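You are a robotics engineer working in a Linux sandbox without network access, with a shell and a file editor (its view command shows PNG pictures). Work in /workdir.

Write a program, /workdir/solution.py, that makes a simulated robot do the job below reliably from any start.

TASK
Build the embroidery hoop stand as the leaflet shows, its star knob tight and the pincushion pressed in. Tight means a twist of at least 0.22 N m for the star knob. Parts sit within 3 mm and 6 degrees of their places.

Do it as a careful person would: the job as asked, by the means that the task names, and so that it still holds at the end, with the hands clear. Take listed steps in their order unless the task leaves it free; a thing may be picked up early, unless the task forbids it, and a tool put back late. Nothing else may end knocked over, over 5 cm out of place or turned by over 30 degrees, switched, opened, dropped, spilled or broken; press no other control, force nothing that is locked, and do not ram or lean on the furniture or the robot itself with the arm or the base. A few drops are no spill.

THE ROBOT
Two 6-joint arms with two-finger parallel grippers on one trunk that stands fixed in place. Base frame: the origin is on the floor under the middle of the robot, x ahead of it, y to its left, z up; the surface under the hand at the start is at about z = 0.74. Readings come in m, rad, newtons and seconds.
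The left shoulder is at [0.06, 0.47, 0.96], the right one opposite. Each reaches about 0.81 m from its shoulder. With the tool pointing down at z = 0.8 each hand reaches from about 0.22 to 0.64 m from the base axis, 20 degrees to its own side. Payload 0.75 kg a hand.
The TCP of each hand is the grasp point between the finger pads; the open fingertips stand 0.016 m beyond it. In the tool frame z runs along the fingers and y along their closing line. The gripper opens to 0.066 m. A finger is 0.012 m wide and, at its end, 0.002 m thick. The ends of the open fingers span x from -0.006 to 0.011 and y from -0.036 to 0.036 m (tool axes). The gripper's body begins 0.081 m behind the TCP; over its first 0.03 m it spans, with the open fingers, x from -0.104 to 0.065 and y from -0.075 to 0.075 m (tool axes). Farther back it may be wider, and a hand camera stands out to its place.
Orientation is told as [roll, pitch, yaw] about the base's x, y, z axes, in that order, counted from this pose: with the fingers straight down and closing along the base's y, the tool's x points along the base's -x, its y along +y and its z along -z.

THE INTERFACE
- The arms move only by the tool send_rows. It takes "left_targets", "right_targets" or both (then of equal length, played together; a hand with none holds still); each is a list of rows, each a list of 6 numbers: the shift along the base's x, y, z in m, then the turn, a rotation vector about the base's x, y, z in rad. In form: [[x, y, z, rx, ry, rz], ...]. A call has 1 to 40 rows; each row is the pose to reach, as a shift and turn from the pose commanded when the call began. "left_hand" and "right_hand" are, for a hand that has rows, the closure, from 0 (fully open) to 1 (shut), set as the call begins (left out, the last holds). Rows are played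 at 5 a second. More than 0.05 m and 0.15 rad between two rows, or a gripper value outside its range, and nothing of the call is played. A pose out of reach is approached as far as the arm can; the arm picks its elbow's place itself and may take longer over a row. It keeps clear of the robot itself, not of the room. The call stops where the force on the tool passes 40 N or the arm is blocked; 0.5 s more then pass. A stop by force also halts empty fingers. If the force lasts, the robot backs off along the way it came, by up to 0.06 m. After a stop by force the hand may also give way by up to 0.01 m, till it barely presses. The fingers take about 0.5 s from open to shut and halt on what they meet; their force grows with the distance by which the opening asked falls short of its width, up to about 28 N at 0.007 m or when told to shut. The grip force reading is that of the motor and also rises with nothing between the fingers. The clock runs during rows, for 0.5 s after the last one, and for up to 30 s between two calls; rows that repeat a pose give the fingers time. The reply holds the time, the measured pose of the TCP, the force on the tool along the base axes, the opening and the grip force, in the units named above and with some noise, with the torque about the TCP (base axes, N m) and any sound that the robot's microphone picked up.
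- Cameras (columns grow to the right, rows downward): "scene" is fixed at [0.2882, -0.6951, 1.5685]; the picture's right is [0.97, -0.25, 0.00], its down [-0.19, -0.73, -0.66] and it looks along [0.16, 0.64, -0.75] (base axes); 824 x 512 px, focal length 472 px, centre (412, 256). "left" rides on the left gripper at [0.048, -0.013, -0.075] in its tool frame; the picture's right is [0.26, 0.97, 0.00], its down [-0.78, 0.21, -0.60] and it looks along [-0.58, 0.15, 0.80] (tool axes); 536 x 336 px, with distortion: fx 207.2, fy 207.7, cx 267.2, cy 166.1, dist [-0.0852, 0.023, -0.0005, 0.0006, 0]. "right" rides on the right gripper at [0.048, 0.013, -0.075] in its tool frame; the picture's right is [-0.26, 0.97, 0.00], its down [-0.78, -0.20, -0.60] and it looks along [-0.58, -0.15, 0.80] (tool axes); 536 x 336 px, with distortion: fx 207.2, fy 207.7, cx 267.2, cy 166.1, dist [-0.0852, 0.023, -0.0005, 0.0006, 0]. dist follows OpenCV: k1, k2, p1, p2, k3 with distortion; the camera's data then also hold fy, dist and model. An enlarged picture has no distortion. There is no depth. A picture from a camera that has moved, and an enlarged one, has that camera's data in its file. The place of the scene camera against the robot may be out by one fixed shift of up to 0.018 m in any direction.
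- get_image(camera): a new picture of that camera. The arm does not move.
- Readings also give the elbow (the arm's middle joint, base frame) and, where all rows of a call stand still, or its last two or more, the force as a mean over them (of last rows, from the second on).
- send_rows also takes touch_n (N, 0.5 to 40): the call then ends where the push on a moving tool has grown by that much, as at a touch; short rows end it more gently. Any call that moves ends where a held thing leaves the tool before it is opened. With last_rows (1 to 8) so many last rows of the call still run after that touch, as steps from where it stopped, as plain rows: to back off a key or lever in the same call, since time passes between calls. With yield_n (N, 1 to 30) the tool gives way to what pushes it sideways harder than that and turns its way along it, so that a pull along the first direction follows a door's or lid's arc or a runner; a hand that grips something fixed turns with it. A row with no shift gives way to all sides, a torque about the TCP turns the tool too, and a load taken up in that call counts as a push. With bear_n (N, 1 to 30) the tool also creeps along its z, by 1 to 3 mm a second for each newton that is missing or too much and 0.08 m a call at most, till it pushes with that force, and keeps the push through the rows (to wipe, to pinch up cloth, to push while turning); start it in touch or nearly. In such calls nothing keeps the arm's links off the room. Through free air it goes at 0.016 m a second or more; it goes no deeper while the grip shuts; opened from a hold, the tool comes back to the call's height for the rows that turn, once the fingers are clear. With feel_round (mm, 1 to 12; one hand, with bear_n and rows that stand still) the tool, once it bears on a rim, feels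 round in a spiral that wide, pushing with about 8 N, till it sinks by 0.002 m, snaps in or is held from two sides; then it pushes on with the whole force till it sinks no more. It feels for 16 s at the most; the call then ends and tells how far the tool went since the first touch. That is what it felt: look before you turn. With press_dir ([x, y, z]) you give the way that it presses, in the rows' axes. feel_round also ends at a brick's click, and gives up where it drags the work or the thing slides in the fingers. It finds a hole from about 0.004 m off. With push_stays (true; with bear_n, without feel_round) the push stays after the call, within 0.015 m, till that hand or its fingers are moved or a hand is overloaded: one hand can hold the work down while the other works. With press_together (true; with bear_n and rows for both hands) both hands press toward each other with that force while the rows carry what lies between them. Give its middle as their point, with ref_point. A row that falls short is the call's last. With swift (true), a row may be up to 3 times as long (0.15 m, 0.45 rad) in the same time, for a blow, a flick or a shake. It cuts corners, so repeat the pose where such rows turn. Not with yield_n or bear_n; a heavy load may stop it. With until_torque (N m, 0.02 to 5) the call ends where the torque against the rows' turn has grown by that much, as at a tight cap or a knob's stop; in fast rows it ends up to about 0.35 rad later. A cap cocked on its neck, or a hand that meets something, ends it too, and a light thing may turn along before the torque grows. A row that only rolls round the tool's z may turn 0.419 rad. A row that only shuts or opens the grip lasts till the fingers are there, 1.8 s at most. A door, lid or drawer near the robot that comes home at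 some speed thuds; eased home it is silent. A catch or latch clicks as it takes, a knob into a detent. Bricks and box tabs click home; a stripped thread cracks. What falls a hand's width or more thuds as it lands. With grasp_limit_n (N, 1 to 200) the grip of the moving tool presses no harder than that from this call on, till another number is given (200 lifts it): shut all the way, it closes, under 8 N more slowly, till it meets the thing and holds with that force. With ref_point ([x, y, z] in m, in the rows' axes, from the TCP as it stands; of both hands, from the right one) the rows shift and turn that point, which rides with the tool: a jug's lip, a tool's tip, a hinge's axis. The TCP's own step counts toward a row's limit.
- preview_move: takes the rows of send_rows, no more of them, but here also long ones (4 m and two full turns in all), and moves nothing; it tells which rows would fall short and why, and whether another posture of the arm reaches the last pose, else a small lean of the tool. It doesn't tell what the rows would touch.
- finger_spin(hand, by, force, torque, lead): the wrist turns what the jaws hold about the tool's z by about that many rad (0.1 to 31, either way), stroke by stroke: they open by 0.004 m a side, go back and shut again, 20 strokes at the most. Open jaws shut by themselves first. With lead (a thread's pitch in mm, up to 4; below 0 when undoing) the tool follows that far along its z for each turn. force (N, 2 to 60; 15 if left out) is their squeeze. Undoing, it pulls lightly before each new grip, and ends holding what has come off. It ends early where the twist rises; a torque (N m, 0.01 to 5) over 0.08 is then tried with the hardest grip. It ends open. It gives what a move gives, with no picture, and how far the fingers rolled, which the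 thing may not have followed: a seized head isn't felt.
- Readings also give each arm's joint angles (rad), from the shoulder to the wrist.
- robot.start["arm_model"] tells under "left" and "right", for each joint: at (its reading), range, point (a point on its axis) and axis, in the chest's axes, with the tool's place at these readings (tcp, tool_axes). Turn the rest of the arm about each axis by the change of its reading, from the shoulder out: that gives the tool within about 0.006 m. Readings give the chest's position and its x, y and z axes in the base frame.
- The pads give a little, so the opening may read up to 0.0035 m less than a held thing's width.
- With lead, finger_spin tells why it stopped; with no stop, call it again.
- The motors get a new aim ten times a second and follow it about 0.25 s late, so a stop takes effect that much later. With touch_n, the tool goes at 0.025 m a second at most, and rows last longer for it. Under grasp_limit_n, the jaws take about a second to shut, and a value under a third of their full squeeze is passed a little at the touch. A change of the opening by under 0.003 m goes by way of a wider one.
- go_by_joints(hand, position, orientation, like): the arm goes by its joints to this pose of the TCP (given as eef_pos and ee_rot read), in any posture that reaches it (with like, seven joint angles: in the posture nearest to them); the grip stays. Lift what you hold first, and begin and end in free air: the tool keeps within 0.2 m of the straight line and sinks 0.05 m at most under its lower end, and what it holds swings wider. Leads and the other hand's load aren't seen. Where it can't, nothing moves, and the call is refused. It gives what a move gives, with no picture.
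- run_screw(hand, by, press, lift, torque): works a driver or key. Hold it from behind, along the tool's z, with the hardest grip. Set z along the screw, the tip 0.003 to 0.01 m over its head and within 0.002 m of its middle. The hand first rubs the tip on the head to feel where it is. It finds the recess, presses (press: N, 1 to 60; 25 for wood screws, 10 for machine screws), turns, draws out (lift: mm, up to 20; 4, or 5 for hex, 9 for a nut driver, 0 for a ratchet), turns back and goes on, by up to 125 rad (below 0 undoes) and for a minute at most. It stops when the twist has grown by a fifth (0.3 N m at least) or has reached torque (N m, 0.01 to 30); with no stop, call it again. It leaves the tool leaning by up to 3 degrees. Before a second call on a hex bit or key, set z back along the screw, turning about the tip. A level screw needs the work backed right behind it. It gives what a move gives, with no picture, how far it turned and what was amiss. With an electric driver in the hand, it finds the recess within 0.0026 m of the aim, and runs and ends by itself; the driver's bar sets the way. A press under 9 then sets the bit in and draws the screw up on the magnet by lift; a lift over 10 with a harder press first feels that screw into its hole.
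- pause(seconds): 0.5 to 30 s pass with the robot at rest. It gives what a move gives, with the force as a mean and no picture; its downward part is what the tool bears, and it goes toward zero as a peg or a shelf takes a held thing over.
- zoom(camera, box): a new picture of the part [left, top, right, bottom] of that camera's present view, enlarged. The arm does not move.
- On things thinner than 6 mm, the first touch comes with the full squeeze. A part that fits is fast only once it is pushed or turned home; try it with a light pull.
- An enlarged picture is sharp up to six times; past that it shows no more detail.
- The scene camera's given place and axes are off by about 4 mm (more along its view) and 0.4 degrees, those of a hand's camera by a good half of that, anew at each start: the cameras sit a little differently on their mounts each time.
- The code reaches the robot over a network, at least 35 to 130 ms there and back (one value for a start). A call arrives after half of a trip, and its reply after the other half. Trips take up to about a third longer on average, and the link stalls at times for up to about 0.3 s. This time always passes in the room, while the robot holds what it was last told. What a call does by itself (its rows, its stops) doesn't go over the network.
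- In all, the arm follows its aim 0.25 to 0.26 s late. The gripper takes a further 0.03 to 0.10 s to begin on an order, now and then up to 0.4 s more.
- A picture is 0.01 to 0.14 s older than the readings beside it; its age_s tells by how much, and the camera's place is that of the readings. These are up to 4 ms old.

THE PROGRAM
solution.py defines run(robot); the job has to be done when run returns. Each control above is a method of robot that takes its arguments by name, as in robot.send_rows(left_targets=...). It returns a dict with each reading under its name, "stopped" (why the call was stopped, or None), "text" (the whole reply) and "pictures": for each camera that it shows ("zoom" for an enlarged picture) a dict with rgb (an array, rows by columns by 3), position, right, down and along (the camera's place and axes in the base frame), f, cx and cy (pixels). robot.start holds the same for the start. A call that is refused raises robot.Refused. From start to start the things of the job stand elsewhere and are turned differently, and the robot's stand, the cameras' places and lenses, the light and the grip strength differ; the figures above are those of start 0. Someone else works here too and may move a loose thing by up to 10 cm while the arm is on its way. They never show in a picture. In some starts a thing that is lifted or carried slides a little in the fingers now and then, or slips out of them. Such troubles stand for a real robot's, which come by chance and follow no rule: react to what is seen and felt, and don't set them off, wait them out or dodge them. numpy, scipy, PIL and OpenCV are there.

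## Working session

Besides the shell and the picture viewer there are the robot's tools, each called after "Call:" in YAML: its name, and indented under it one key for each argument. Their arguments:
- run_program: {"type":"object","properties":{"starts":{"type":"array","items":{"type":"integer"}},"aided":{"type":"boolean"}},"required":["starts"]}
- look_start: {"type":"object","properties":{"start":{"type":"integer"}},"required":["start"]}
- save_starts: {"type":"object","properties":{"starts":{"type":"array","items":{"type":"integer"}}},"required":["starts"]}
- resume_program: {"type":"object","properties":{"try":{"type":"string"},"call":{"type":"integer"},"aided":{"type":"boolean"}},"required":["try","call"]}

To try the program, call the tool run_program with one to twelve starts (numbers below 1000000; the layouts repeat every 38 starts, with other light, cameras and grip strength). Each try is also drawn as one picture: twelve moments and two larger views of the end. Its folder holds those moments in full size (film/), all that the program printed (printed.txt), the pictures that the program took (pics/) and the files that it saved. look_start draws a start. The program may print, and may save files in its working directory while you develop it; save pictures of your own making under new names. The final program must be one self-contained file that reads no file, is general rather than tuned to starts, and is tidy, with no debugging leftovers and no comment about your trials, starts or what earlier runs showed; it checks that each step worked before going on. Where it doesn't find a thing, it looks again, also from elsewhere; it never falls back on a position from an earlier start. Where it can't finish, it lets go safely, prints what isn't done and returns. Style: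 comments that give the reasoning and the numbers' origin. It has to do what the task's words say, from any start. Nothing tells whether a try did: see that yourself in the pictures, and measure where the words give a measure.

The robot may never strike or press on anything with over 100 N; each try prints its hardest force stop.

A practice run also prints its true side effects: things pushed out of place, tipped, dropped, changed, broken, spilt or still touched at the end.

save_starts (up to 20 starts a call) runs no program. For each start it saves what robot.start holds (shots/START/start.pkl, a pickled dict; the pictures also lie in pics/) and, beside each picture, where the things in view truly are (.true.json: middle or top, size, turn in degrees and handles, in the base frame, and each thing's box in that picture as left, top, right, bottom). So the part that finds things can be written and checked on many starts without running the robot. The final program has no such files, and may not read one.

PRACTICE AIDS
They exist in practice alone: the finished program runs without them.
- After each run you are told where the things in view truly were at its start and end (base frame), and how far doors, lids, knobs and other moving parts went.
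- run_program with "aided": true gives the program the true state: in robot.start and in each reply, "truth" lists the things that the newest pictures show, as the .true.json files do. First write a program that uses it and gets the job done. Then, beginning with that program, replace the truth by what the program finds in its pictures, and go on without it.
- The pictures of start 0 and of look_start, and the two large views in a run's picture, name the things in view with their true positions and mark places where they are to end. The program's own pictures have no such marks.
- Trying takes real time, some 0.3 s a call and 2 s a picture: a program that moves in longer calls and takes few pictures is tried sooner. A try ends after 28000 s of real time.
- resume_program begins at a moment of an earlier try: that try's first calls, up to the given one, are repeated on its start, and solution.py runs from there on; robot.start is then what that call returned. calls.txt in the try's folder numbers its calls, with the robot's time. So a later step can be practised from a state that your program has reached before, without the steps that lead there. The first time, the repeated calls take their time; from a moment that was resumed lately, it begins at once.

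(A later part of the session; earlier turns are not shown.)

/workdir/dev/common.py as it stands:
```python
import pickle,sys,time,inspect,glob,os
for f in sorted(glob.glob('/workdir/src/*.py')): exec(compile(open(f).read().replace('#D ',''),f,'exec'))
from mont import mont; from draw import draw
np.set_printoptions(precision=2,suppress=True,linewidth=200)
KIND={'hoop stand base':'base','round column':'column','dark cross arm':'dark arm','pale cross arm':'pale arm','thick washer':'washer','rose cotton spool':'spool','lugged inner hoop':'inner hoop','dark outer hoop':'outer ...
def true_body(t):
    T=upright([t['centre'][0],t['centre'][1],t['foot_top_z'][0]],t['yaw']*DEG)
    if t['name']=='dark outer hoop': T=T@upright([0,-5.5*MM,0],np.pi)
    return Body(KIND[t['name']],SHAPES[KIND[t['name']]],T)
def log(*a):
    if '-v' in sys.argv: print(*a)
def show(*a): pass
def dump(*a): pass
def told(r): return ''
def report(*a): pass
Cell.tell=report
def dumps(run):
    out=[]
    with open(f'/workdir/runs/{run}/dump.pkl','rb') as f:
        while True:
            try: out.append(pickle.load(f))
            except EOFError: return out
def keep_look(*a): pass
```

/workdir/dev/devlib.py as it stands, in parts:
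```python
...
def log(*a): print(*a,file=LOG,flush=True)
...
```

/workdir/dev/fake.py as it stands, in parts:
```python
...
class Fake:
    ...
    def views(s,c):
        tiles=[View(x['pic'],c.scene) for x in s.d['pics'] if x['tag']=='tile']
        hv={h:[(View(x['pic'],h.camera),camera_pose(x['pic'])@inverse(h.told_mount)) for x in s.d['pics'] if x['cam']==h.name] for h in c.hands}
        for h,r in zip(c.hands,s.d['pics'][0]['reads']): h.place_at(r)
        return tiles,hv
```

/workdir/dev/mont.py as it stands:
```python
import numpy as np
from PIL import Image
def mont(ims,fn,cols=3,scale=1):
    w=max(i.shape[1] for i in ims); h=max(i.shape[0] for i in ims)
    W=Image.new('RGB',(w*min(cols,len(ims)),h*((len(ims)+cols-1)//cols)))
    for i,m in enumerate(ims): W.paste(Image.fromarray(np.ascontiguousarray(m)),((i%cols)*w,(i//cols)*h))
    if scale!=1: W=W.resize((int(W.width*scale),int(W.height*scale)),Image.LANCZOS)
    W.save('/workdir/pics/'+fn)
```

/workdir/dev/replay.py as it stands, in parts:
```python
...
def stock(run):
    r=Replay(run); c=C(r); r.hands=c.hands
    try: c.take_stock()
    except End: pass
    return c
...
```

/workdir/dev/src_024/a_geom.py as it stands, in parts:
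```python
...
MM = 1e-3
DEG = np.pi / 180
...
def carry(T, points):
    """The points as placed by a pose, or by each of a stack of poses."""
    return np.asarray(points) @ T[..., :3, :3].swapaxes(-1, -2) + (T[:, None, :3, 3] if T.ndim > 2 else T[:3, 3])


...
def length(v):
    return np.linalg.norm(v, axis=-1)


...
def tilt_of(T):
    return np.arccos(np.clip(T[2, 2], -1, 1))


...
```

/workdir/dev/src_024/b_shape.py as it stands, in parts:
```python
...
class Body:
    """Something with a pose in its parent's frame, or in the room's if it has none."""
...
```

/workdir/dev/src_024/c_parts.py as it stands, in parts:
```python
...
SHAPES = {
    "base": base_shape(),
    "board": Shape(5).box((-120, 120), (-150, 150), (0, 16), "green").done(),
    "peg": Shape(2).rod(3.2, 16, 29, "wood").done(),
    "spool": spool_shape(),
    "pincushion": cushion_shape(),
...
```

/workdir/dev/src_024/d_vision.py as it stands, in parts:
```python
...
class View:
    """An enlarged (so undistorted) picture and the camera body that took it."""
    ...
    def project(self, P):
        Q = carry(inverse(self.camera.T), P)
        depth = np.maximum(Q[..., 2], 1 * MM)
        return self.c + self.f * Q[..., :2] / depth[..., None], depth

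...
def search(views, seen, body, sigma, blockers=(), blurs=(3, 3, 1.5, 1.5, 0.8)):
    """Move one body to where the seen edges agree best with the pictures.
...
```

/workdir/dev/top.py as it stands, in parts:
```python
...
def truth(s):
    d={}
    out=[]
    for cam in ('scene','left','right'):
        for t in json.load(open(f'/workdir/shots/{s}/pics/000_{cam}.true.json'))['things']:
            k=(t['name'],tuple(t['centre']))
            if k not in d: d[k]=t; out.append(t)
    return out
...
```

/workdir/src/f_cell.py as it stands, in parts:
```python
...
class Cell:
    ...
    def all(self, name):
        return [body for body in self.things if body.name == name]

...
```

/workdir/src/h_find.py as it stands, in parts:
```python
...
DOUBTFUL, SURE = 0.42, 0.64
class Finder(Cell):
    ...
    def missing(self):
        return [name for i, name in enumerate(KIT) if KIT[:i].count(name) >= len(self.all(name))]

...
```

```bash
cd /workdir/dev; sed -n 41,70p replay.py; export OMP_NUM_THREADS=1; (python replay.py 024_start14 024_start10 > /tmp/a 2>&1 & python replay.py 024_start9 024_start16 > /tmp/b 2>&1; wait); cat /tmp/a /tmp/b | cut -c1-420
```

```text
    return c
if __name__=='__main__':
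    for run in sys.argv[1:]:
        if run=='-v': continue
        t=time.time(); c=stock(run); print(run,'cpu %.0f mem'%(time.time()-t),mem())
        for h in c.hands: print(h.name,h.errors.round(1))
  MISSING dark arm
024_start14 cpu 48 mem 526
left [-0.6 -0.   0.   2.   0.1 -0.6 -0.2  0.8 -0.1  0.7 -0.1  0.  -0.  -0.4  0.1  0.3 -0.3 -0.   0.1 -0.2  0.2  0. ]
right [-0.4  0.   0.   1.5  0.7 -0.7  0.3  0.7  0.1  0.3 -0.5  0.   0.1  0.3 -0.1  0.1 -0.3 -0.   0.2 -0.1  0.1 -0. ]
  MISSING knob
024_start10 cpu 47 mem 589
left [-0.6  0.1  0.1  1.8 -0.5  0.7 -0.6  1.  -0.   0.5 -0.8 -0.  -0.1  0.  -0.2  0.1  0.4  0.   0.  -0.1  0.2 -0.1]
right [ 0.4  0.1 -0.1 -1.4 -0.2 -0.2 -0.4  1.3 -0.3 -0.4 -0.5 -0.  -0.  -0.   0.1 -0.  -0.1 -0.   0.1 -0.1  0.1 -0.1]
  MISSING knob
024_start9 cpu 45 mem 547
left [-0.5 -0.  -0.2  1.2 -1.2 -0.1  0.2 -0.6 -0.5  0.6 -0.2  0.1 -0.  -0.6  0.2 -0.1 -0.1  0.1  0.1 -0.1  0.3 -0.4]
right [-0.2 -0.  -0.2  0.4 -0.9  0.9  0.3 -0.8  0.3 -0.2  0.1  0.1  0.1  0.4  0.2  0.1  0.5 -0.   0.2  0.   0.1  0.2]
  MISSING column
024_start16 cpu 47 mem 563
left [ 0.2 -0.1  0.3 -1.2 -0.3  1.   0.4  0.6  0.2 -0.9  0.5 -0.   0.2 -0.3 -0.1  0.2  0.5  0.1 -0.2 -0.3 -0.5  0.4]
right [ 0.2 -0.2 -0.1 -1.4 -0.8 -0.9 -0.5  0.7 -0.3 -0.2  0.8  0.  -0.1 -0.2  0.1  0.3 -0.5  0.  -0.  -0.1 -0.3  0.2]
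```

```bash
cd /workdir/dev; grep -h "STOCK\|^brink" ../runs/024_start{9,10,14,16}/log.txt | cut -c1-250; grep -n "def truth" -A6 top.py; cat > rp2.py <<'E'
from replay import *
import top,common,__main__
def report(c,views):
    tr=[t for t in top.truth(ST) if t['name'] in KIND]; m=(c.all('base')[0].centre-[t for t in tr if KIND[t['name']]=='base'][0]['centre'])*[1,1,0]; out=[]
    for b in c.things:
        t=min([t for t in tr if KIND[t['name']]==b.name],key=lambda t:length(b.centre-m-t['centre'])); e=length(b.centre-m-t['centre'])/MM
        if b.name!='board' and (b.merit<SURE or e>8 or abs(tilt_of(b.T)/DEG-t['tilt'])>4): out.append('%s %.2f e%.0f tilt %.0f/%d'%(b.name,b.merit,e,tilt_of(b.T)/DEG,t['tilt']))
    print(ST,'missing',c.missing(),'; '.join(out),flush=True); raise End
common.report=report
for run in sys.argv[1:]:
    if run!='-v': ST=int(run.split('start')[1]); stock(run)
E
export OMP_NUM_THREADS=1; (python rp2.py 024_start14 024_start10 024_start4 024_start7 > /tmp/a 2>&1 & python rp2.py 024_start9 024_start16 024_start8 024_start15 > /tmp/b 2>&1; wait); cat /tmp/a /tmp/b | cut -c1-420
```

```text
brink [310.   5.] views 25 missing [] t 72.3 00:01:14
STOCK spool 0.72 [-2. -3. -0.] tilt 0/0; leg 0.77 [-2. -2. -0.] tilt 0/0; washer 0.76 [-3. -3. -0.] tilt 0/0
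brink [294.   0.] views 25 missing [] t 72.7 00:01:07
STOCK base 0.63 [-1. -0.  2.] tilt 0/0; inner hoop 0.78 [ 1.  4. -2.] tilt 0/0; dark arm 0.72 [ 0.  4. -3.] tilt 0/0; knob 0.64 [-1.  1.  0.] tilt 50/51; column 0.45 [ -69. -270.    2.] tilt 75/0
brink [292.   0.] views 25 missing ['column'] t 70.8 00:05:02
STOCK pale arm 0.77 [0. 1. 0.] tilt 45/41
brink [300.   5.] views 25 missing [] t 74.0 00:00:53
STOCK column 0.42 [-428. -388.    7.] tilt 83/0
3:def truth(s):
4-    d={}
5-    out=[]
6-    for cam in ('scene','left','right'):
7-        for t in json.load(open(f'/workdir/shots/{s}/pics/000_{cam}.true.json'))['things']:
8-            k=(t['name'],tuple(t['centre']))
9-            if k not in d: d[k]=t; out.append(t)
14 missing ['column'] pale arm 0.77 e1 tilt 45/41
10 missing [] 
4 missing [] 
7 missing [] 
9 missing [] 
16 missing [] column 0.43 e601 tilt 99/0
8 missing [] 
15 missing [] 
```

Call:
run_program:
  starts: [39,41,43,45,49,50,52,54]
  aided: true

```text
start 39: the program ran to its end; ended at 1721 s after 829 calls; force stops 0; side effects: none; picture: runs/025_start39/film.png
truly, at the start (base frame, m): hoop stand base middle [0.492, -0.063, 0.785], turned -89.0 degrees; round column middle [0.656, -0.064, 0.758], turned 88.0 degrees; dark cross arm middle [0.413, 0.199, 0.763], turned -89.0 degrees; pale cross arm middle [0.31, 0.166, 0.747], turned 92.0 degrees; thick washer middle [0.398, -0.232, 0.759], turned 167.0 degrees; rose cotton spool middle [0.355, -0.122, 0.76], turned 16.0 degrees; lugged inner hoop middle [0.579, 0.269, 0.764], turned 114.0 degrees; dark outer hoop middle [0.615, -0.428, 0.759], turned 138.0 degrees; hoop leg middle [0.448, -0.246, 0.791], turned -93.0 degrees; hoop leg middle [0.445, -0.306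, 0.791], turned -93.0 degrees; hoop leg middle [0.442, -0.366, 0.791], turned -93.0 degrees; hoop leg middle [0.439, -0.426, 0.791], turned -93.0 degrees; star knob middle [0.625, -0.229, 0.767], turned 145.0 degrees; pincushion middle [0.442, -0.525, 0.761], turned 172.0 degrees; leg parts board middle [0.503, -0.339, 0.755], turned -93.0 degrees; hoop parts board middle [0.478, 0.201, 0.748], turned -89.0 degrees
truly, at the end (base frame, m): hoop stand base middle [0.449, -0.072, 0.785], turned -63.0 degrees; round column middle [0.433, -0.04, 0.782], turned 55.0 degrees; dark cross arm middle [0.433, -0.041, 0.807], turned -64.0 degrees; pale cross arm middle [0.433, -0.041, 0.807], turned -154.0 degrees; thick washer middle [0.433, -0.041, 0.817], turned -94.0 degrees; rose cotton spool middle [0.524, -0.125, 0.784], turned -111.0 degrees; lugged inner hoop middle [0.579, 0.269, 0.764], turned 114.0 degrees; dark outer hoop middle [0.615, -0.428, 0.759], turned 138.0 degrees; hoop leg middle [0.46, -0.095, 0.849], turned 86.0 degrees; hoop leg middle [0.51, -0.179, 0.747], turned 120.0 degrees; hoop leg middle [0.487, -0.015, 0.849], turned -139.0 degrees; star knob middle [0.433, -0.041, 0.83], turned 51.0 degrees; pincushion middle [0.453, -0.162, 0.776], turned -138.0 degrees; hoop parts board middle [0.478, 0.201, 0.748], turned -89.0 degrees; leg parts board middle [0.503, -0.339, 0.755], turned -93.0 degrees
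The knob withstands 0.30 N m.

start 41: the program ran to its end; ended at 1686 s after 842 calls; force stops 0; side effects: none; picture: runs/025_start41/film.png
truly, at the start (base frame, m): hoop stand base middle [0.519, 0.007, 0.785], turned -90.0 degrees; round column middle [0.31, -0.234, 0.765], turned 16.0 degrees; dark cross arm middle [0.548, 0.237, 0.763], turned 179.0 degrees; pale cross arm middle [0.357, 0.248, 0.763], turned 141.0 degrees; thick washer middle [0.311, -0.373, 0.743], turned -157.0 degrees; rose cotton spool middle [0.53, -0.151, 0.776], turned 145.0 degrees; lugged inner hoop middle [0.555, 0.363, 0.764], turned 79.0 degrees; dark outer hoop middle [0.575, -0.348, 0.76], turned 125.0 degrees; hoop leg middle [0.423, -0.159, 0.791], turned -92.0 degrees; hoop leg middle [0.422, -0.219, 0.791], turned -92.0 degrees; hoop leg middle [0.42, -0.279, 0.791], turned -92.0 degrees; hoop leg middle [0.418, -0.339, 0.791], turned -92.0 degrees; star knob middle [0.388, -0.426, 0.751], turned -52.0 degrees; pincushion middle [0.638, 0.009, 0.761], turned -80.0 degrees; leg parts board middle [0.481, -0.251, 0.755], turned -92.0 degrees; hoop parts board middle [0.482, 0.304, 0.748], turned -89.0 degrees
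truly, at the end (base frame, m): hoop stand base middle [0.379, -0.002, 0.785], turned -88.0 degrees; round column middle [0.377, 0.034, 0.782], turned -35.0 degrees; dark cross arm middle [0.377, 0.034, 0.807], turned 92.0 degrees; pale cross arm middle [0.377, 0.033, 0.807], turned 0.0 degrees; rose cotton spool middle [0.424, -0.081, 0.784], turned 166.0 degrees; lugged inner hoop middle [0.555, 0.363, 0.764], turned 79.0 degrees; dark outer hoop middle [0.575, -0.348, 0.76], turned 125.0 degrees; hoop leg middle [0.376, 0.093, 0.849], turned 7.0 degrees; hoop leg middle [0.437, 0.034, 0.849], turned 68.0 degrees; hoop leg middle [0.317, 0.034, 0.849], turned 30.0 degrees; hoop leg middle [0.418, -0.339, 0.791], turned -92.0 degrees; star knob middle [0.377, 0.033, 0.83], turned 128.0 degrees; pincushion middle [0.344, -0.085, 0.776], turned -57.0 degrees; hoop parts board middle [0.482, 0.304, 0.748], turned -89.0 degrees; leg parts board middle [0.481, -0.251, 0.755], turned -92.0 degrees; gold hemmed napkin middle [0.645, -0.574, 0.742], its own corners [[0.588, -0.508, 0.741], [0.586, -0.514, 0.742], [0.591, -0.513, 0.743], [0.592, -0.511, 0.743]], 27% lying open
The knob withstands 0.33 N m.

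start 43: the program ran to its end; ended at 981 s after 460 calls; force stops 0; side effects: none; picture: runs/025_start43/film.png
truly, at the start (base frame, m): hoop stand base middle [0.514, -0.017, 0.785], turned -97.0 degrees; round column middle [0.376, -0.349, 0.774], turned 35.0 degrees; dark cross arm middle [0.599, 0.194, 0.763], turned 179.0 degrees; pale cross arm middle [0.333, 0.274, 0.756], turned -88.0 degrees; thick washer middle [0.383, -0.471, 0.743], turned -151.0 degrees; rose cotton spool middle [0.37, -0.147, 0.76], turned -7.0 degrees; lugged inner hoop middle [0.612, 0.331, 0.762], turned 81.0 degrees; dark outer hoop middle [0.554, -0.299, 0.763], turned -140.0 degrees; hoop leg middle [0.435, -0.205, 0.791], turned -90.0 degrees; hoop leg middle [0.435, -0.265, 0.791], turned -90.0 degrees; hoop leg middle [0.435, -0.325, 0.791], turned -90.0 degrees; hoop leg middle [0.435, -0.385, 0.791], turned -90.0 degrees; star knob middle [0.318, -0.423, 0.751], turned 77.0 degrees; pincushion middle [0.55, -0.295, 0.768], turned -90.0 degrees; hoop parts board middle [0.494, 0.253, 0.748], turned -88.0 degrees; leg parts board middle [0.495, -0.295, 0.755], turned -90.0 degrees
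truly, at the end (base frame, m): hoop stand base middle [0.396, -0.007, 0.785], turned -94.0 degrees; dark cross arm middle [0.398, 0.028, 0.807], turned 86.0 degrees; pale cross arm middle [0.398, 0.028, 0.807], turned 176.0 degrees; thick washer middle [0.383, -0.471, 0.743], turned -151.0 degrees; rose cotton spool middle [0.431, -0.092, 0.784], turned -51.0 degrees; lugged inner hoop middle [0.612, 0.331, 0.762], turned 81.0 degrees; dark outer hoop middle [0.554, -0.299, 0.763], turned -140.0 degrees; hoop leg middle [0.435, -0.205, 0.791], turned -90.0 degrees; hoop leg middle [0.435, -0.265, 0.791], turned -90.0 degrees; hoop leg middle [0.435, -0.325, 0.791], turned -90.0 degrees; hoop leg middle [0.435, -0.385, 0.791], turned -90.0 degrees; star knob middle [0.318, -0.423, 0.751], turned 77.0 degrees; hoop parts board middle [0.494, 0.253, 0.748], turned -88.0 degrees; leg parts board middle [0.495, -0.295, 0.755], turned -90.0 degrees; gold hemmed napkin middle [0.645, -0.624, 0.742], its own corners [[0.588, -0.558, 0.741], [0.587, -0.563, 0.742], [0.591, -0.563, 0.743], [0.592, -0.561, 0.743]], 27% lying open

start 45: the program ran to its end; ended at 916 s after 447 calls; force stops 0; side effects: none; picture: runs/025_start45/film.png
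truly, at the start (base frame, m): hoop stand base middle [0.505, 0.03, 0.785], turned -90.0 degrees; round column middle [0.32, 0.112, 0.758], turned -72.0 degrees; dark cross arm middle [0.395, 0.073, 0.747], turned -90.0 degrees; pale cross arm middle [0.343, 0.308, 0.763], turned -90.0 degrees; thick washer middle [0.328, -0.081, 0.743], turned -50.0 degrees; rose cotton spool middle [0.409, -0.399, 0.76], turned -95.0 degrees; lugged inner hoop middle [0.511, 0.309, 0.764], turned -56.0 degrees; dark outer hoop middle [0.554, -0.249, 0.763], turned -140.0 degrees; hoop leg middle [0.435, -0.155, 0.791], turned -90.0 degrees; hoop leg middle [0.435, -0.215, 0.791], turned -90.0 degrees; hoop leg middle [0.435, -0.275, 0.791], turned -90.0 degrees; hoop leg middle [0.435, -0.335, 0.791], turned -90.0 degrees; star knob middle [0.33, -0.201, 0.753], turned 18.0 degrees; pincushion middle [0.627, 0.011, 0.761], turned 69.0 degrees; leg parts board middle [0.495, -0.245, 0.755], turned -90.0 degrees; hoop parts board middle [0.471, 0.307, 0.748], turned -90.0 degrees
truly, at the end (base frame, m): hoop stand base middle [0.436, 0.014, 0.785], turned -89.0 degrees; round column middle [0.435, 0.049, 0.782], turned 32.0 degrees; dark cross arm middle [0.435, 0.049, 0.807], turned -88.0 degrees; pale cross arm middle [0.435, 0.049, 0.807], turned -177.0 degrees; thick washer middle [0.435, 0.049, 0.817], turned -14.0 degrees; rose cotton spool middle [0.479, -0.068, 0.784], turned 55.0 degrees; lugged inner hoop middle [0.511, 0.309, 0.764], turned -56.0 degrees; dark outer hoop middle [0.554, -0.249, 0.763], turned -140.0 degrees; hoop leg middle [0.435, -0.155, 0.791], turned -90.0 degrees; hoop leg middle [0.435, -0.215, 0.791], turned -90.0 degrees; hoop leg middle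 [0.435, -0.275, 0.791], turned -90.0 degrees; hoop leg middle [0.435, -0.335, 0.791], turned -90.0 degrees; star knob middle [0.401, -0.009, 0.775], turned -88.0 degrees; pincushion middle [0.399, -0.069, 0.776], turned 103.0 degrees; hoop parts board middle [0.471, 0.307, 0.748], turned -90.0 degrees; leg parts board middle [0.495, -0.245, 0.755], turned -90.0 degrees

start 49: the program ran to its end; ended at 1691 s after 832 calls; force stops 0; side effects: none; picture: runs/025_start49/film.png
truly, at the start (base frame, m): hoop stand base middle [0.602, 0.129, 0.785], turned -89.0 degrees; round column middle [0.48, -0.298, 0.758], turned -30.0 degrees; dark cross arm middle [0.59, 0.505, 0.763], turned -5.0 degrees; pale cross arm middle [0.41, 0.407, 0.763], turned 117.0 degrees; thick washer middle [0.45, 0.004, 0.743], turned -17.0 degrees; rose cotton spool middle [0.401, -0.103, 0.776], turned 114.0 degrees; lugged inner hoop middle [0.642, 0.346, 0.764], turned -179.0 degrees; dark outer hoop middle [0.648, -0.226, 0.761], turned 151.0 degrees; hoop leg middle [0.486, -0.059, 0.791], turned -90.0 degrees; hoop leg middle [0.486, -0.119, 0.791], turned -90.0 degrees; hoop leg middle [0.486, -0.179, 0.791], turned -90.0 degrees; hoop leg middle [0.486, -0.239, 0.791], turned -90.0 degrees; star knob middle [0.368, -0.182, 0.751], turned 175.0 degrees; pincushion middle [0.422, 0.224, 0.761], turned 101.0 degrees; hoop parts board middle [0.557, 0.405, 0.748], turned -88.0 degrees; leg parts board middle [0.546, -0.149, 0.755], turned -90.0 degrees
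truly, at the end (base frame, m): hoop stand base middle [0.506, 0.14, 0.785], turned -115.0 degrees; round column middle [0.521, 0.171, 0.782], turned -80.0 degrees; dark cross arm middle [0.521, 0.171, 0.807], turned -117.0 degrees; pale cross arm middle [0.521, 0.171, 0.807], turned -29.0 degrees; thick washer middle [0.521, 0.171, 0.817], turned 21.0 degrees; rose cotton spool middle [0.509, 0.048, 0.784], turned 151.0 degrees; lugged inner hoop middle [0.642, 0.346, 0.764], turned -179.0 degrees; dark outer hoop middle [0.648, -0.225, 0.761], turned 151.0 degrees; hoop leg middle [0.549, 0.225, 0.849], turned -146.0 degrees; hoop leg middle [0.574, 0.142, 0.849], turned -24.0 degrees; hoop leg middle [0.468, 0.2, 0.849], turned -11.0 degrees; hoop leg middle [0.592, -0.042, 0.763], turned -176.0 degrees; star knob middle [0.521, 0.171, 0.83], turned -175.0 degrees; pincushion middle [0.437, 0.082, 0.776], turned -70.0 degrees; hoop parts board middle [0.557, 0.405, 0.748], turned -88.0 degrees
The knob withstands 0.33 N m.

start 50: the program ran to its end; ended at 1675 s after 799 calls; force stops 0; side effects: none; picture: runs/025_start50/film.png
truly, at the start (base frame, m): hoop stand base middle [0.487, 0.04, 0.785], turned 6.0 degrees; round column middle [0.311, -0.125, 0.774], turned 0.0 degrees; dark cross arm middle [0.352, 0.202, 0.763], turned -178.0 degrees; pale cross arm middle [0.329, 0.348, 0.763], turned -107.0 degrees; thick washer middle [0.42, -0.088, 0.743], turned 137.0 degrees; rose cotton spool middle [0.363, -0.422, 0.76], turned -122.0 degrees; lugged inner hoop middle [0.538, 0.375, 0.764], turned -15.0 degrees; dark outer hoop middle [0.499, -0.257, 0.763], turned -143.0 degrees; hoop leg middle [0.386, -0.157, 0.791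], turned -93.0 degrees; hoop leg middle [0.383, -0.217, 0.791], turned -93.0 degrees; hoop leg middle [0.38, -0.277, 0.791], turned -93.0 degrees; hoop leg middle [0.377, -0.337, 0.791], turned -93.0 degrees; star knob middle [0.263, -0.331, 0.759], turned -92.0 degrees; pincushion middle [0.496, -0.253, 0.768], turned -93.0 degrees; leg parts board middle [0.441, -0.25, 0.755], turned -93.0 degrees; hoop parts board middle [0.469, 0.29, 0.748], turned -88.0 degrees
truly, at the end (base frame, m): hoop stand base middle [0.387, 0.011, 0.785], turned 4.0 degrees; round column middle [0.353, 0.009, 0.782], turned -147.0 degrees; dark cross arm middle [0.352, 0.009, 0.807], turned 2.0 degrees; pale cross arm middle [0.352, 0.009, 0.807], turned -89.0 degrees; thick washer middle [0.352, 0.008, 0.817], turned 30.0 degrees; rose cotton spool middle [0.465, 0.059, 0.784], turned 163.0 degrees; lugged inner hoop middle [0.538, 0.375, 0.764], turned -15.0 degrees; dark outer hoop middle [0.499, -0.257, 0.763], turned -143.0 degrees; hoop leg middle [0.351, 0.069, 0.849], turned 118.0 degrees; hoop leg middle [0.412, 0.011, 0.849], turned 105.0 degrees; hoop leg middle [0.38, -0.277, 0.791], turned -93.0 degrees; hoop leg middle [0.377, -0.337, 0.791], turned -93.0 degrees; star knob middle [0.352, 0.009, 0.83], turned -62.0 degrees; pincushion middle [0.471, -0.021, 0.776], turned -119.0 degrees; leg parts board middle [0.441, -0.25, 0.755], turned -93.0 degrees; hoop parts board middle [0.469, 0.29, 0.748], turned -88.0 degrees
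The knob withstands 0.34 N m.

start 52: the program ran to its end; ended at 2917 s after 1242 calls; force stops 0; side effects: none; picture: runs/025_start52/film.png
truly, at the start (base frame, m): hoop stand base middle [0.546, 0.006, 0.785], turned -171.0 degrees; round column middle [0.354, 0.073, 0.758], turned -174.0 degrees; dark cross arm middle [0.412, 0.161, 0.756], turned 10.0 degrees; pale cross arm middle [0.61, 0.168, 0.756], turned 10.0 degrees; thick washer middle [0.359, -0.011, 0.743], turned -47.0 degrees; rose cotton spool middle [0.367, -0.293, 0.776], turned -4.0 degrees; lugged inner hoop middle [0.614, 0.381, 0.764], turned -59.0 degrees; dark outer hoop middle [0.573, -0.236, 0.763], turned -13.0 degrees; hoop leg middle [0.435, -0.155, 0.791], turned -90.0 degrees; hoop leg middle [0.435, -0.215, 0.791], turned -90.0 degrees; hoop leg middle [0.435, -0.275, 0.791], turned -90.0 degrees; hoop leg middle [0.435, -0.335, 0.791], turned -90.0 degrees; star knob middle [0.375, -0.078, 0.751], turned 80.0 degrees; pincushion middle [0.309, -0.2, 0.761], turned -118.0 degrees; leg parts board middle [0.495, -0.245, 0.755], turned -90.0 degrees; hoop parts board middle [0.495, 0.305, 0.748], turned -90.0 degrees
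truly, at the end (base frame, m): hoop stand base middle [0.404, 0.075, 0.785], turned 163.0 degrees; round column middle [0.439, 0.066, 0.782], turned 159.0 degrees; dark cross arm middle [0.438, 0.065, 0.807], turned 160.0 degrees; pale cross arm middle [0.438, 0.065, 0.807], turned -110.0 degrees; thick washer middle [0.438, 0.065, 0.817], turned -122.0 degrees; rose cotton spool middle [0.314, 0.059, 0.784], turned 124.0 degrees; lugged inner hoop middle [0.614, 0.381, 0.764], turned -59.0 degrees; dark outer hoop middle [0.574, -0.236, 0.763], turned -12.0 degrees; hoop leg middle [0.422, 0.102, 0.821], turned -80.0 degrees; hoop leg middle [0.494, 0.044, 0.849], turned -142.0 degrees; hoop leg middle [0.486, -0.186, 0.763], turned 162.0 degrees; hoop leg middle [0.458, 0.121, 0.849], turned -95.0 degrees; star knob middle [0.438, 0.065, 0.83], turned -23.0 degrees; pincushion middle [0.337, 0.135, 0.776], turned -25.0 degrees; leg parts board middle [0.495, -0.245, 0.755], turned -90.0 degrees; hoop parts board middle [0.495, 0.305, 0.748], turned -90.0 degrees
The knob withstands 0.32 N m.

start 54: the program ran to its end; ended at 2010 s after 942 calls; force stops 0; side effects: none; picture: runs/025_start54/film.png
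truly, at the start (base frame, m): hoop stand base middle [0.5, -0.02, 0.785], turned -95.0 degrees; round column middle [0.629, -0.031, 0.758], turned 139.0 degrees; dark cross arm middle [0.454, 0.212, 0.763], turned -92.0 degrees; pale cross arm middle [0.392, 0.336, 0.763], turned -91.0 degrees; thick washer middle [0.34, 0.077, 0.743], turned -109.0 degrees; rose cotton spool middle [0.465, -0.461, 0.76], turned -110.0 degrees; lugged inner hoop middle [0.586, 0.262, 0.764], turned -88.0 degrees; dark outer hoop middle [0.554, -0.299, 0.763], turned -140.0 degrees; hoop leg middle [0.435, -0.205, 0.791], turned -90.0 degrees; hoop leg middle [0.435, -0.265, 0.791], turned -90.0 degrees; hoop leg middle [0.435, -0.325, 0.791], turned -90.0 degrees; hoop leg middle [0.435, -0.385, 0.791], turned -90.0 degrees; star knob middle [0.372, -0.134, 0.751], turned 7.0 degrees; pincushion middle [0.392, -0.477, 0.761], turned -113.0 degrees; leg parts board middle [0.495, -0.295, 0.755], turned -90.0 degrees; hoop parts board middle [0.524, 0.26, 0.748], turned -88.0 degrees
truly, at the end (base frame, m): hoop stand base middle [0.388, -0.015, 0.785], turned -92.0 degrees; round column middle [0.389, 0.021, 0.782], turned 107.0 degrees; dark cross arm middle [0.389, 0.02, 0.807], turned -92.0 degrees; pale cross arm middle [0.389, 0.02, 0.807], turned -3.0 degrees; thick washer middle [0.389, 0.02, 0.817], turned 62.0 degrees; rose cotton spool middle [0.426, -0.099, 0.784], turned 34.0 degrees; lugged inner hoop middle [0.389, 0.02, 0.892], turned -93.0 degrees; dark outer hoop middle [0.383, 0.02, 0.894], turned 87.0 degrees; hoop leg middle [0.387, -0.04, 0.849], turned -121.0 degrees; hoop leg middle [0.329, 0.023, 0.849], turned -136.0 degrees; hoop leg middle [0.449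, 0.016, 0.849], turned -109.0 degrees; hoop leg middle [0.391, 0.08, 0.849], turned -75.0 degrees; star knob middle [0.389, 0.02, 0.83], turned 43.0 degrees; pincushion middle [0.346, -0.095, 0.776], turned -39.0 degrees; leg parts board middle [0.495, -0.295, 0.755], turned -90.0 degrees; gold hemmed napkin middle [0.645, -0.624, 0.742], its own corners [[0.588, -0.558, 0.741], [0.586, -0.564, 0.742], [0.591, -0.563, 0.743], [0.592, -0.561, 0.743]], 27% lying open
The knob withstands 0.30 N m.
```

```bash
cd /workdir
for s in 39 41 43 45; do echo "=== $s"; grep -h "DROP \|look_for\|TROUBLE\|GAVE\|FAILED\|turn over\|shove\|LOOK" runs/025_start$s/log.txt | sed -E 's/np.float(64|32)//g; s/array//g; s/([0-9]\.[0-9]{3})[0-9]+/\1/g; s/ +/ /g; s/base diff.*//; s/^v[0-9]+//; s/[]()[]//g; s/0\./\./g' | grep -v "slipped" | tr '\n' '~' | sed 's/~ look_for [a-z ]*/ > /g' | tr '~' '\n' | cut -c1-150; done
```

```text
=== 39
 LOOK 1 truth .656, -.064, .758, 0  > .36 -.13 .76 .2 5 None
 LOOK 2 truth .656, -.064, .758, 0  > .36 -.42 .76 .2 5  141.75, -424.94, 76.78, .487, 94.462
 LOOK 3 truth .656, -.064, .758, 0  > .14 -.42 .76 .057 4 None
 LOOK 4 truth .656, -.064, .758, 0  > .36 .15 .76 .2 5 None
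 LOOK 5 truth .656, -.064, .758, 0  > .36 .42 .76 .2 5 267.32, 236.4 , 782.91, .431, 6.978
 LOOK 6 truth .656, -.064, .758, 0  > .27 .24 .78 .057 5 None
 LOOK 7 truth .656, -.064, .758, 0  > .6 -.13 .76 .2 5 638.84, -55.52, 758.39, .803, .412
 LOOK 8 truth .656, -.064, .758, 0  > .64 -.06 .76 .057 5 638.87, -55.56, 758.01, .660, .577
DROP spool 22/46  .42 -.1 .89 t 446.6
 LOOK 9 truth .467, -.083, .777, 90  > .42 -.1 .78 .054 5 449.86, -75.6 , 776.81, .647, 89.783
 LOOK 10 truth .467, -.083, .777, 90  > .45 -.08 .78 .054 5 449.84, -75.6 , 776.89, .683, 9.058
== shove pale arm left -8.94 -2.38 -2.7  call 369 t 781.3
 shoved -11.62 -5.1 -2.01 -.27 -.41 -.25
 LOOK 11 truth .301, .163, .747, 0  > .28 .17 .76 .107 5 281.27, 17.06, 747.17, .813, .614
DROP pale arm 29/46 .37 .01 .92 t 864.5
 LOOK 12 truth .343, .027, .769, 175  > .37 .01 .85 .107 5 324.34, 33.78, 769.47, .778, 175.539
 LOOK 13 truth .343, .027, .769, 175  > .32 .03 .77 .107 5 324.49, 33.84, 769.34, .812, 175.163
== turn over pale arm left .078 call 440 t 947.8
DROP leg 23/32  .45 -.14 .97 t 157.2
 LOOK 14 truth .51, -.179, .747, 90  > .45 -.14 .83 .076 5  493.04, -17.96, 746.43, .756, 9.148
 LOOK 15 truth .51, -.179, .747, 90  > .49 -.17 .76 .076 5  493.38, -17.76, 746.59, .684, 89.384
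GAVE UP Lost'no hand gets the leg to its place' 'fourth leg'
=== 41
 LOOK 1 truth .31, -.234, .765, 29  > .32 -.24 .77 .057 5  32.42, -235.96, 765.52, .751, 28.676
DROP column 7/18  .35 -.17 .89 t 306.7
 LOOK 2 truth .378, -.187, .776, 90  > .35 -.17 .79 .057 5  387.66, -187.33, 775.82, .834, 89.804
 LOOK 3 truth .378, -.187, .776, 90  > .39 -.19 .78 .057 5  387.76, -187.14, 776.12, .830, 9.236
TROUBLE the dark arm is not where it was t 461.4
 LOOK 4 truth .518, .238, .763, 0  > .55 .24 .76 .107 5 52.29, 242.63, 763.88, .828, .111
 LOOK 5 truth .518, .238, .763, 0  > .52 .24 .76 .107 5 52.78, 242.13, 762.62, .757, .276
DROP knob 9/19  .48 -.28 .89 t 728.2
 LOOK 6 truth .465, -.282, .767, 0  > .48 -.28 .86 .051 5  476.52, -28.95, 767.78, .764, 1.322
 LOOK 7 truth .465, -.282, .767, 0  > .48 -.28 .77 .051 5  477.32, -281.02, 767.44, .678, 1.976
DROP leg 24/25 .32 .03 .91 t 1273.6
 LOOK 8 truth .317, .034, .849, 0  > .32 .03 .86 .076 5 None
 LOOK 9 truth .317, .034, .849, 0  > .32 .03 .76 .196 5 None
 LOOK 10 truth .317, .034, .849, 0  > .36 .15 .76 .2 5 None
 LOOK 11 truth .317, .034, .849, 0  > .36 -.13 .76 .2 5 None
 LOOK 12 truth .317, .034, .849, 0  > .6 .15 .76 .2 5 None
 LOOK 13 truth .317, .034, .849, 0  > .6 -.13 .76 .2 5 None
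 LOOK 14 truth .317, .034, .849, 0  > .36 .42 .76 .2 5 None
 LOOK 15 truth .317, .034, .849, 0  > .36 -.42 .76 .2 5 None
 LOOK 16 truth .317, .034, .849, 0  > .6 .42 .76 .2 5 None
 LOOK 17 truth .317, .034, .849, 0  > .6 -.42 .76 .2 5  80.94, -557.35, 754.56, .432, 66.999
 LOOK 18 truth .317, .034, .849, 0  > .8 -.56 .76 .076 1 None
GAVE UP Lost'the leg is nowhere to be seen' 'third leg'
=== 43
 LOOK 1 truth .333, .274, .756, 44  > .33 .29 .76 .107 5 323.98, 285.53, 759.24, .541, 31.543
DROP spool 9/15  .4 -.11 .89 t 197.1
 LOOK 2 truth .405, -.115, .784, 0  > .4 -.11 .81 .054 5  399.75, -105.76, 783.97, .682, .831
 LOOK 3 truth .405, -.115, .784, 0  > .4 -.11 .78 .054 5  399.55, -105.93, 784.17, .626, .787
DROP pale arm 18/18 .39 .04 .85 t 519.1
 LOOK 4 truth .398, .028, .807, 0  > .39 .04 .85 .107 5 None
 LOOK 5 truth .398, .028, .807, 0  > .39 .04 .76 .227 5 None
 LOOK 6 truth .398, .028, .807, 0  > .36 .15 .76 .2 5 None
 LOOK 7 truth .398, .028, .807, 0  > .36 -.13 .76 .2 5 None
 LOOK 8 truth .398, .028, .807, 0  > .6 .15 .76 .2 5 None
 LOOK 9 truth .398, .028, .807, 0  > .6 -.13 .76 .2 5  357.62, -144.77, 788.77, .450, 44.685
 LOOK 10 truth .398, .028, .807, 0  > .36 -.14 .79 .107 5 None
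 LOOK 11 truth .398, .028, .807, 0  > .36 .42 .76 .2 5 None
 LOOK 12 truth .398, .028, .807, 0  > .6 .42 .76 .2 5 None
 LOOK 13 truth .398, .028, .807, 0  > .36 -.42 .76 .2 5 None
 LOOK 14 truth .398, .028, .807, 0  > .6 -.42 .76 .2 5  785.84, -64.84, 768.88, .524, 57.084
 LOOK 15 truth .398, .028, .807, 0  > .79 -.64 .76 .107 1  754.57, -65.82, 801.62, .491, 9.234
GAVE UP Lost'the pale arm is nowhere to be seen' 'pale arm'
=== 45
 LOOK 1 truth .33, -.201, .753, 30  > .32 -.2 .76 .051 5  32.04, -205.42, 754.1 , .672, 27.650
DROP spool 36/47  .49 -.16 .89 t 222.6
 LOOK 2 truth .498, -.146, .776, 0  > .49 -.16 .79 .054 5  487.96, -148.86, 775.63, .808, .412
 LOOK 3 truth .498, -.146, .776, 0  > .49 -.15 .78 .054 5  487.84, -148.91, 775.59, .799, .025
DROP knob 17/22  .41 -.01 .88 t 673.2
 LOOK 4 truth .405, -.019, .783, 90  > .41 -.01 .84 .051 5 393.32, -22.05, 783.93, .632, 88.666
 LOOK 5 truth .405, -.019, .783, 90  > .39 -.02 .78 .051 5 393.11, -21.7 , 783.48, .513, 88.925
 LOOK 6 truth .405, -.019, .783, 90  > .41 -.01 .76 .171 5 393.24, -21.08, 783.02, .745, 88.856
 LOOK 7 truth .405, -.019, .783, 90  > .39 -.02 .78 .051 5 393.68, -21.01, 783.58, .637, 9.506
TROUBLE the knob is not where it was t 868.0
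GAVE UP Lost'no hand gets the knob to its place' 'knob'
```

```bash
cd /workdir; cat > dev/d.py <<'E'
import sys,re
def short(l):
    l=re.sub(r'np.float\d\d|array|base diff.*|^v\d+|[\[\](),]',' ',l)
    l=re.sub(r'-?\d+\.\d*',lambda m:('%.0f'%float(m.group()) if abs(float(m.group()))>=2 else ('%.3f'%float(m.group())).rstrip('0').replace('0.','.',1)),l)
    return ' '.join(l.split())
for s in sys.argv[2:]:
    out=['=== '+s]; last=None
    for l in open(f'/workdir/runs/{sys.argv[1]}_start{s}/log.txt'):
        if 'LOOK' in l:
            n,t=short(l)[5:].split(' truth'); 
            if t!=last: out.append('   truth'+t+':'); last=t
        elif 'look_for' in l:
            r=short(l.split('] ',1)[1]).split(' ',2); out[-1]+=' L%s %s |'%(n,'-' if r[2]=='None' else r[2])
        elif re.search('DROP |TROUBLE|GAVE|FAILED|turn over|== shove|BUILT|VERDICT',l) and 'slipped' not in l: out.append(short(l)[:230]); last=None
    print('\n'.join(o[:260] for o in out))
E
python dev/d.py 025 49 50 52 54
```

```text
=== 49
   truth .557 .405 .748 0: L1 565 416 749 .846 .493 |
   truth .401 -.103 .776 0: L2 409 -94 776 .735 .665 |
TROUBLE the pincushion is not where it was t 243
   truth .383 .255 .76 89: L3 391 266 761 .725 86 | L4 391 266 760 .666 87 |
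DROP column 16/16 .39 .03 .78 t 413
   truth .383 .016 .758 0: L5 390 27 759 .514 .462 | L6 391 26 758 .638 .339 | L7 390 27 759 .476 .343 |
DROP knob 23/45 .39 -.07 .88 t 769
   truth .425 -.085 .767 180: L8 433 -75 766 .648 180 | L9 434 -76 767 .602 179 |
== turn over knob right .199 call 429 t 850
DROP leg 39/47 .5 -.08 .96 t 1376
   truth .495 -.15 .763 90: L10 504 -141 763 .741 90 | L11 504 -141 763 .76 90 |
DROP leg 18/37 .53 -.03 .94 t 1599
   truth .592 -.042 .763 90: L12 601 -32 762 .614 90 | L13 601 -32 763 .669 91 |
GAVE UP Lost 'no hand gets the leg to its place' 'fourth leg'
=== 50
   truth .263 -.331 .759 90: L1 267 -344 759 .538 90 |
DROP column 36/36 .36 -.01 .86 t 343
   truth .354 .007 .782 0: L2 356 -6 782 .719 .053 | L3 356 -6 781 .699 .3 |
DROP dark arm 10/14 .37 .05 .87 t 464
   truth .37 .062 .771 0: L4 370 51 771 .738 .224 | L5 371 50 771 .713 .344 |
== turn over knob right 4 call 339 t 707
TROUBLE the knob is not where it was t 780
DROP leg 30/31 .41 -. .91 t 1260
   truth .412 .011 .849 0: L6 - | L7 - | L8 - | L9 - | L10 - | L11 - | L12 - | L13 - | L14 735 -583 763 .525 81 | L15 739 -580 758 .429 72 | L16 - |
GAVE UP Lost 'the leg is nowhere to be seen' 'second leg'
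=== 52
   truth .495 .305 .748 0: L1 499 305 748 .949 .065 |
   truth .412 .161 .756 18: L2 417 160 756 .811 18 |
   truth .61 .168 .756 41: L3 615 169 756 .869 41 |
DROP column 17/22 .33 -.05 .88 t 227
   truth .338 -.103 .765 154: L4 344 -104 765 .729 26 | L5 344 -104 765 .753 26 |
== shove pale arm left 19 -22 -8 call 306 t 661
   truth .628 .151 .747 0: L6 633 151 747 .837 .242 |
DROP knob 51/51 .44 .06 .85 t 876
   truth .438 .064 .838 0: L7 444 64 839 .694 1.597 |
DROP leg 20/51 .49 -.19 .94 t 1302
   truth .486 -.186 .763 90: L8 493 -187 764 .816 89 | L9 494 -187 763 .792 90 |
DROP leg 24/27 .38 .08 .96 t 1473
   truth .422 .102 .821 90: L10 - | L11 - | L12 - | L13 - | L14 - | L15 - | L16 - | L17 - |
TROUBLE the right arm does not get there t 1850
   truth .422 .102 .821 90: L18 - | L19 - | L20 532 347 779 .421 68 | L21 - | L22 - | L23 - | L24 - | L25 - | L26 - |
TROUBLE the right arm does not get there t 2265
   truth .422 .102 .821 90: L27 - | L28 - | L29 533 360 777 .454 72 | L30 - | L31 - | L32 - | L33 - | L34 - | L35 - |
TROUBLE the right arm does not get there t 2684
   truth .422 .102 .821 90: L36 - | L37 - | L38 530 353 779 .45 68 | L39 - |
GAVE UP Lost 'out of dev time' 'third leg'
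=== 54
   truth .629 -.031 .758 0: L1 - | L2 575 -276 821 .445 42 | L3 - | L4 - | L5 - | L6 666 -37 758 .831 .422 | L7 666 -37 758 .764 .664 |
DROP spool 18/20 .48 -.12 .88 t 486
   truth .444 -.117 .784 0: L8 478 -121 784 .779 .133 | L9 478 -121 784 .768 .084 |
DROP dark arm 29/29 .43 .02 .85 t 778
   truth .39 .022 .815 19: L10 428 19 815 .84 19 | L11 428 19 815 .82 19 |
DROP leg 15/15 .42 -.04 .89 t 1586
TROUBLE the leg is not where it was t 1606
DROP leg 11/11 .47 -.21 .89 t 1618
   truth .449 .016 .849 0 .392 .08 .849 0: L12 478 -170 767 .78 84 | L13 478 -170 767 .788 84 |
DROP inner hoop 10/13 .49 .07 .92 t 1789
   truth .454 .073 .812 57: L14 492 69 813 .724 57 | L15 492 69 812 .706 57 |
BUILT
VERDICT 13 colum 1.; dark .2; pale .2; washe .2; spool 1.3; inner .2; outer .7; leg .1 yaw 0 tilt 180; leg 1.; leg 1.9; leg .3; knob .2; pincu 1.3
```

```bash
cd /workdir/dev; cat > lk.py <<'E'
"""Saved look_for views."""
from common import *
class Off(Builder):
    def __init__(s): s.hands=[]; s.no_go=[]; s.done={}; s.holes=[]
def load(run,n):
    d=pickle.load(open(f'/workdir/runs/{run}/look{n:02d}.pkl','rb')); c=Off(); c.casts=d['casts']
    c.things=[Body(k,SHAPES[k],T) for k,T in d['things']]; c.astray=[Body(k,SHAPES[k],T) for k,T in d['astray']]; views=[]
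    for png,f,cc,name,T,cov in d['views']:
        v=View(dict(rgb=cv2.imdecode(png,1),f=f,cx=cc[0],cy=cc[1]),Body(name,local=T)); v.covered=np.unpackbits(cov)[:v.covered.size].reshape(v.covered.shape); views.append(v)
    return c,views,d
def pic(v,bodies=(),size=(400,250)):
    m=(255*(v.rgb/255.)**.7).astype('uint8')
    for b in bodies:
        for u,w in v.project(carry(b.T,b.shape.sharp[::3,:3]))[0]: cv2.circle(m,(int(u),int(w)),1,(0,255,0),-1)
    if v.camera.T[2,1]>0: m=m[::-1,::-1]
    return cv2.resize(m,size,interpolation=cv2.INTER_AREA)
if __name__=='__main__':
    rows=[]
    for a in sys.argv[2:]:
        s,n=a.split(':'); c,views,d=load(f'{sys.argv[1]}_start{s}',int(n)); rows.append(np.hstack([pic(v) for v in (views*4)[:4]]))
    cv2.imwrite('/workdir/pics/a.png',np.vstack(rows)[...,::-1])
E
python lk.py 025 39:15 49:13 45:6 52:10
```

```text
(no output)
```

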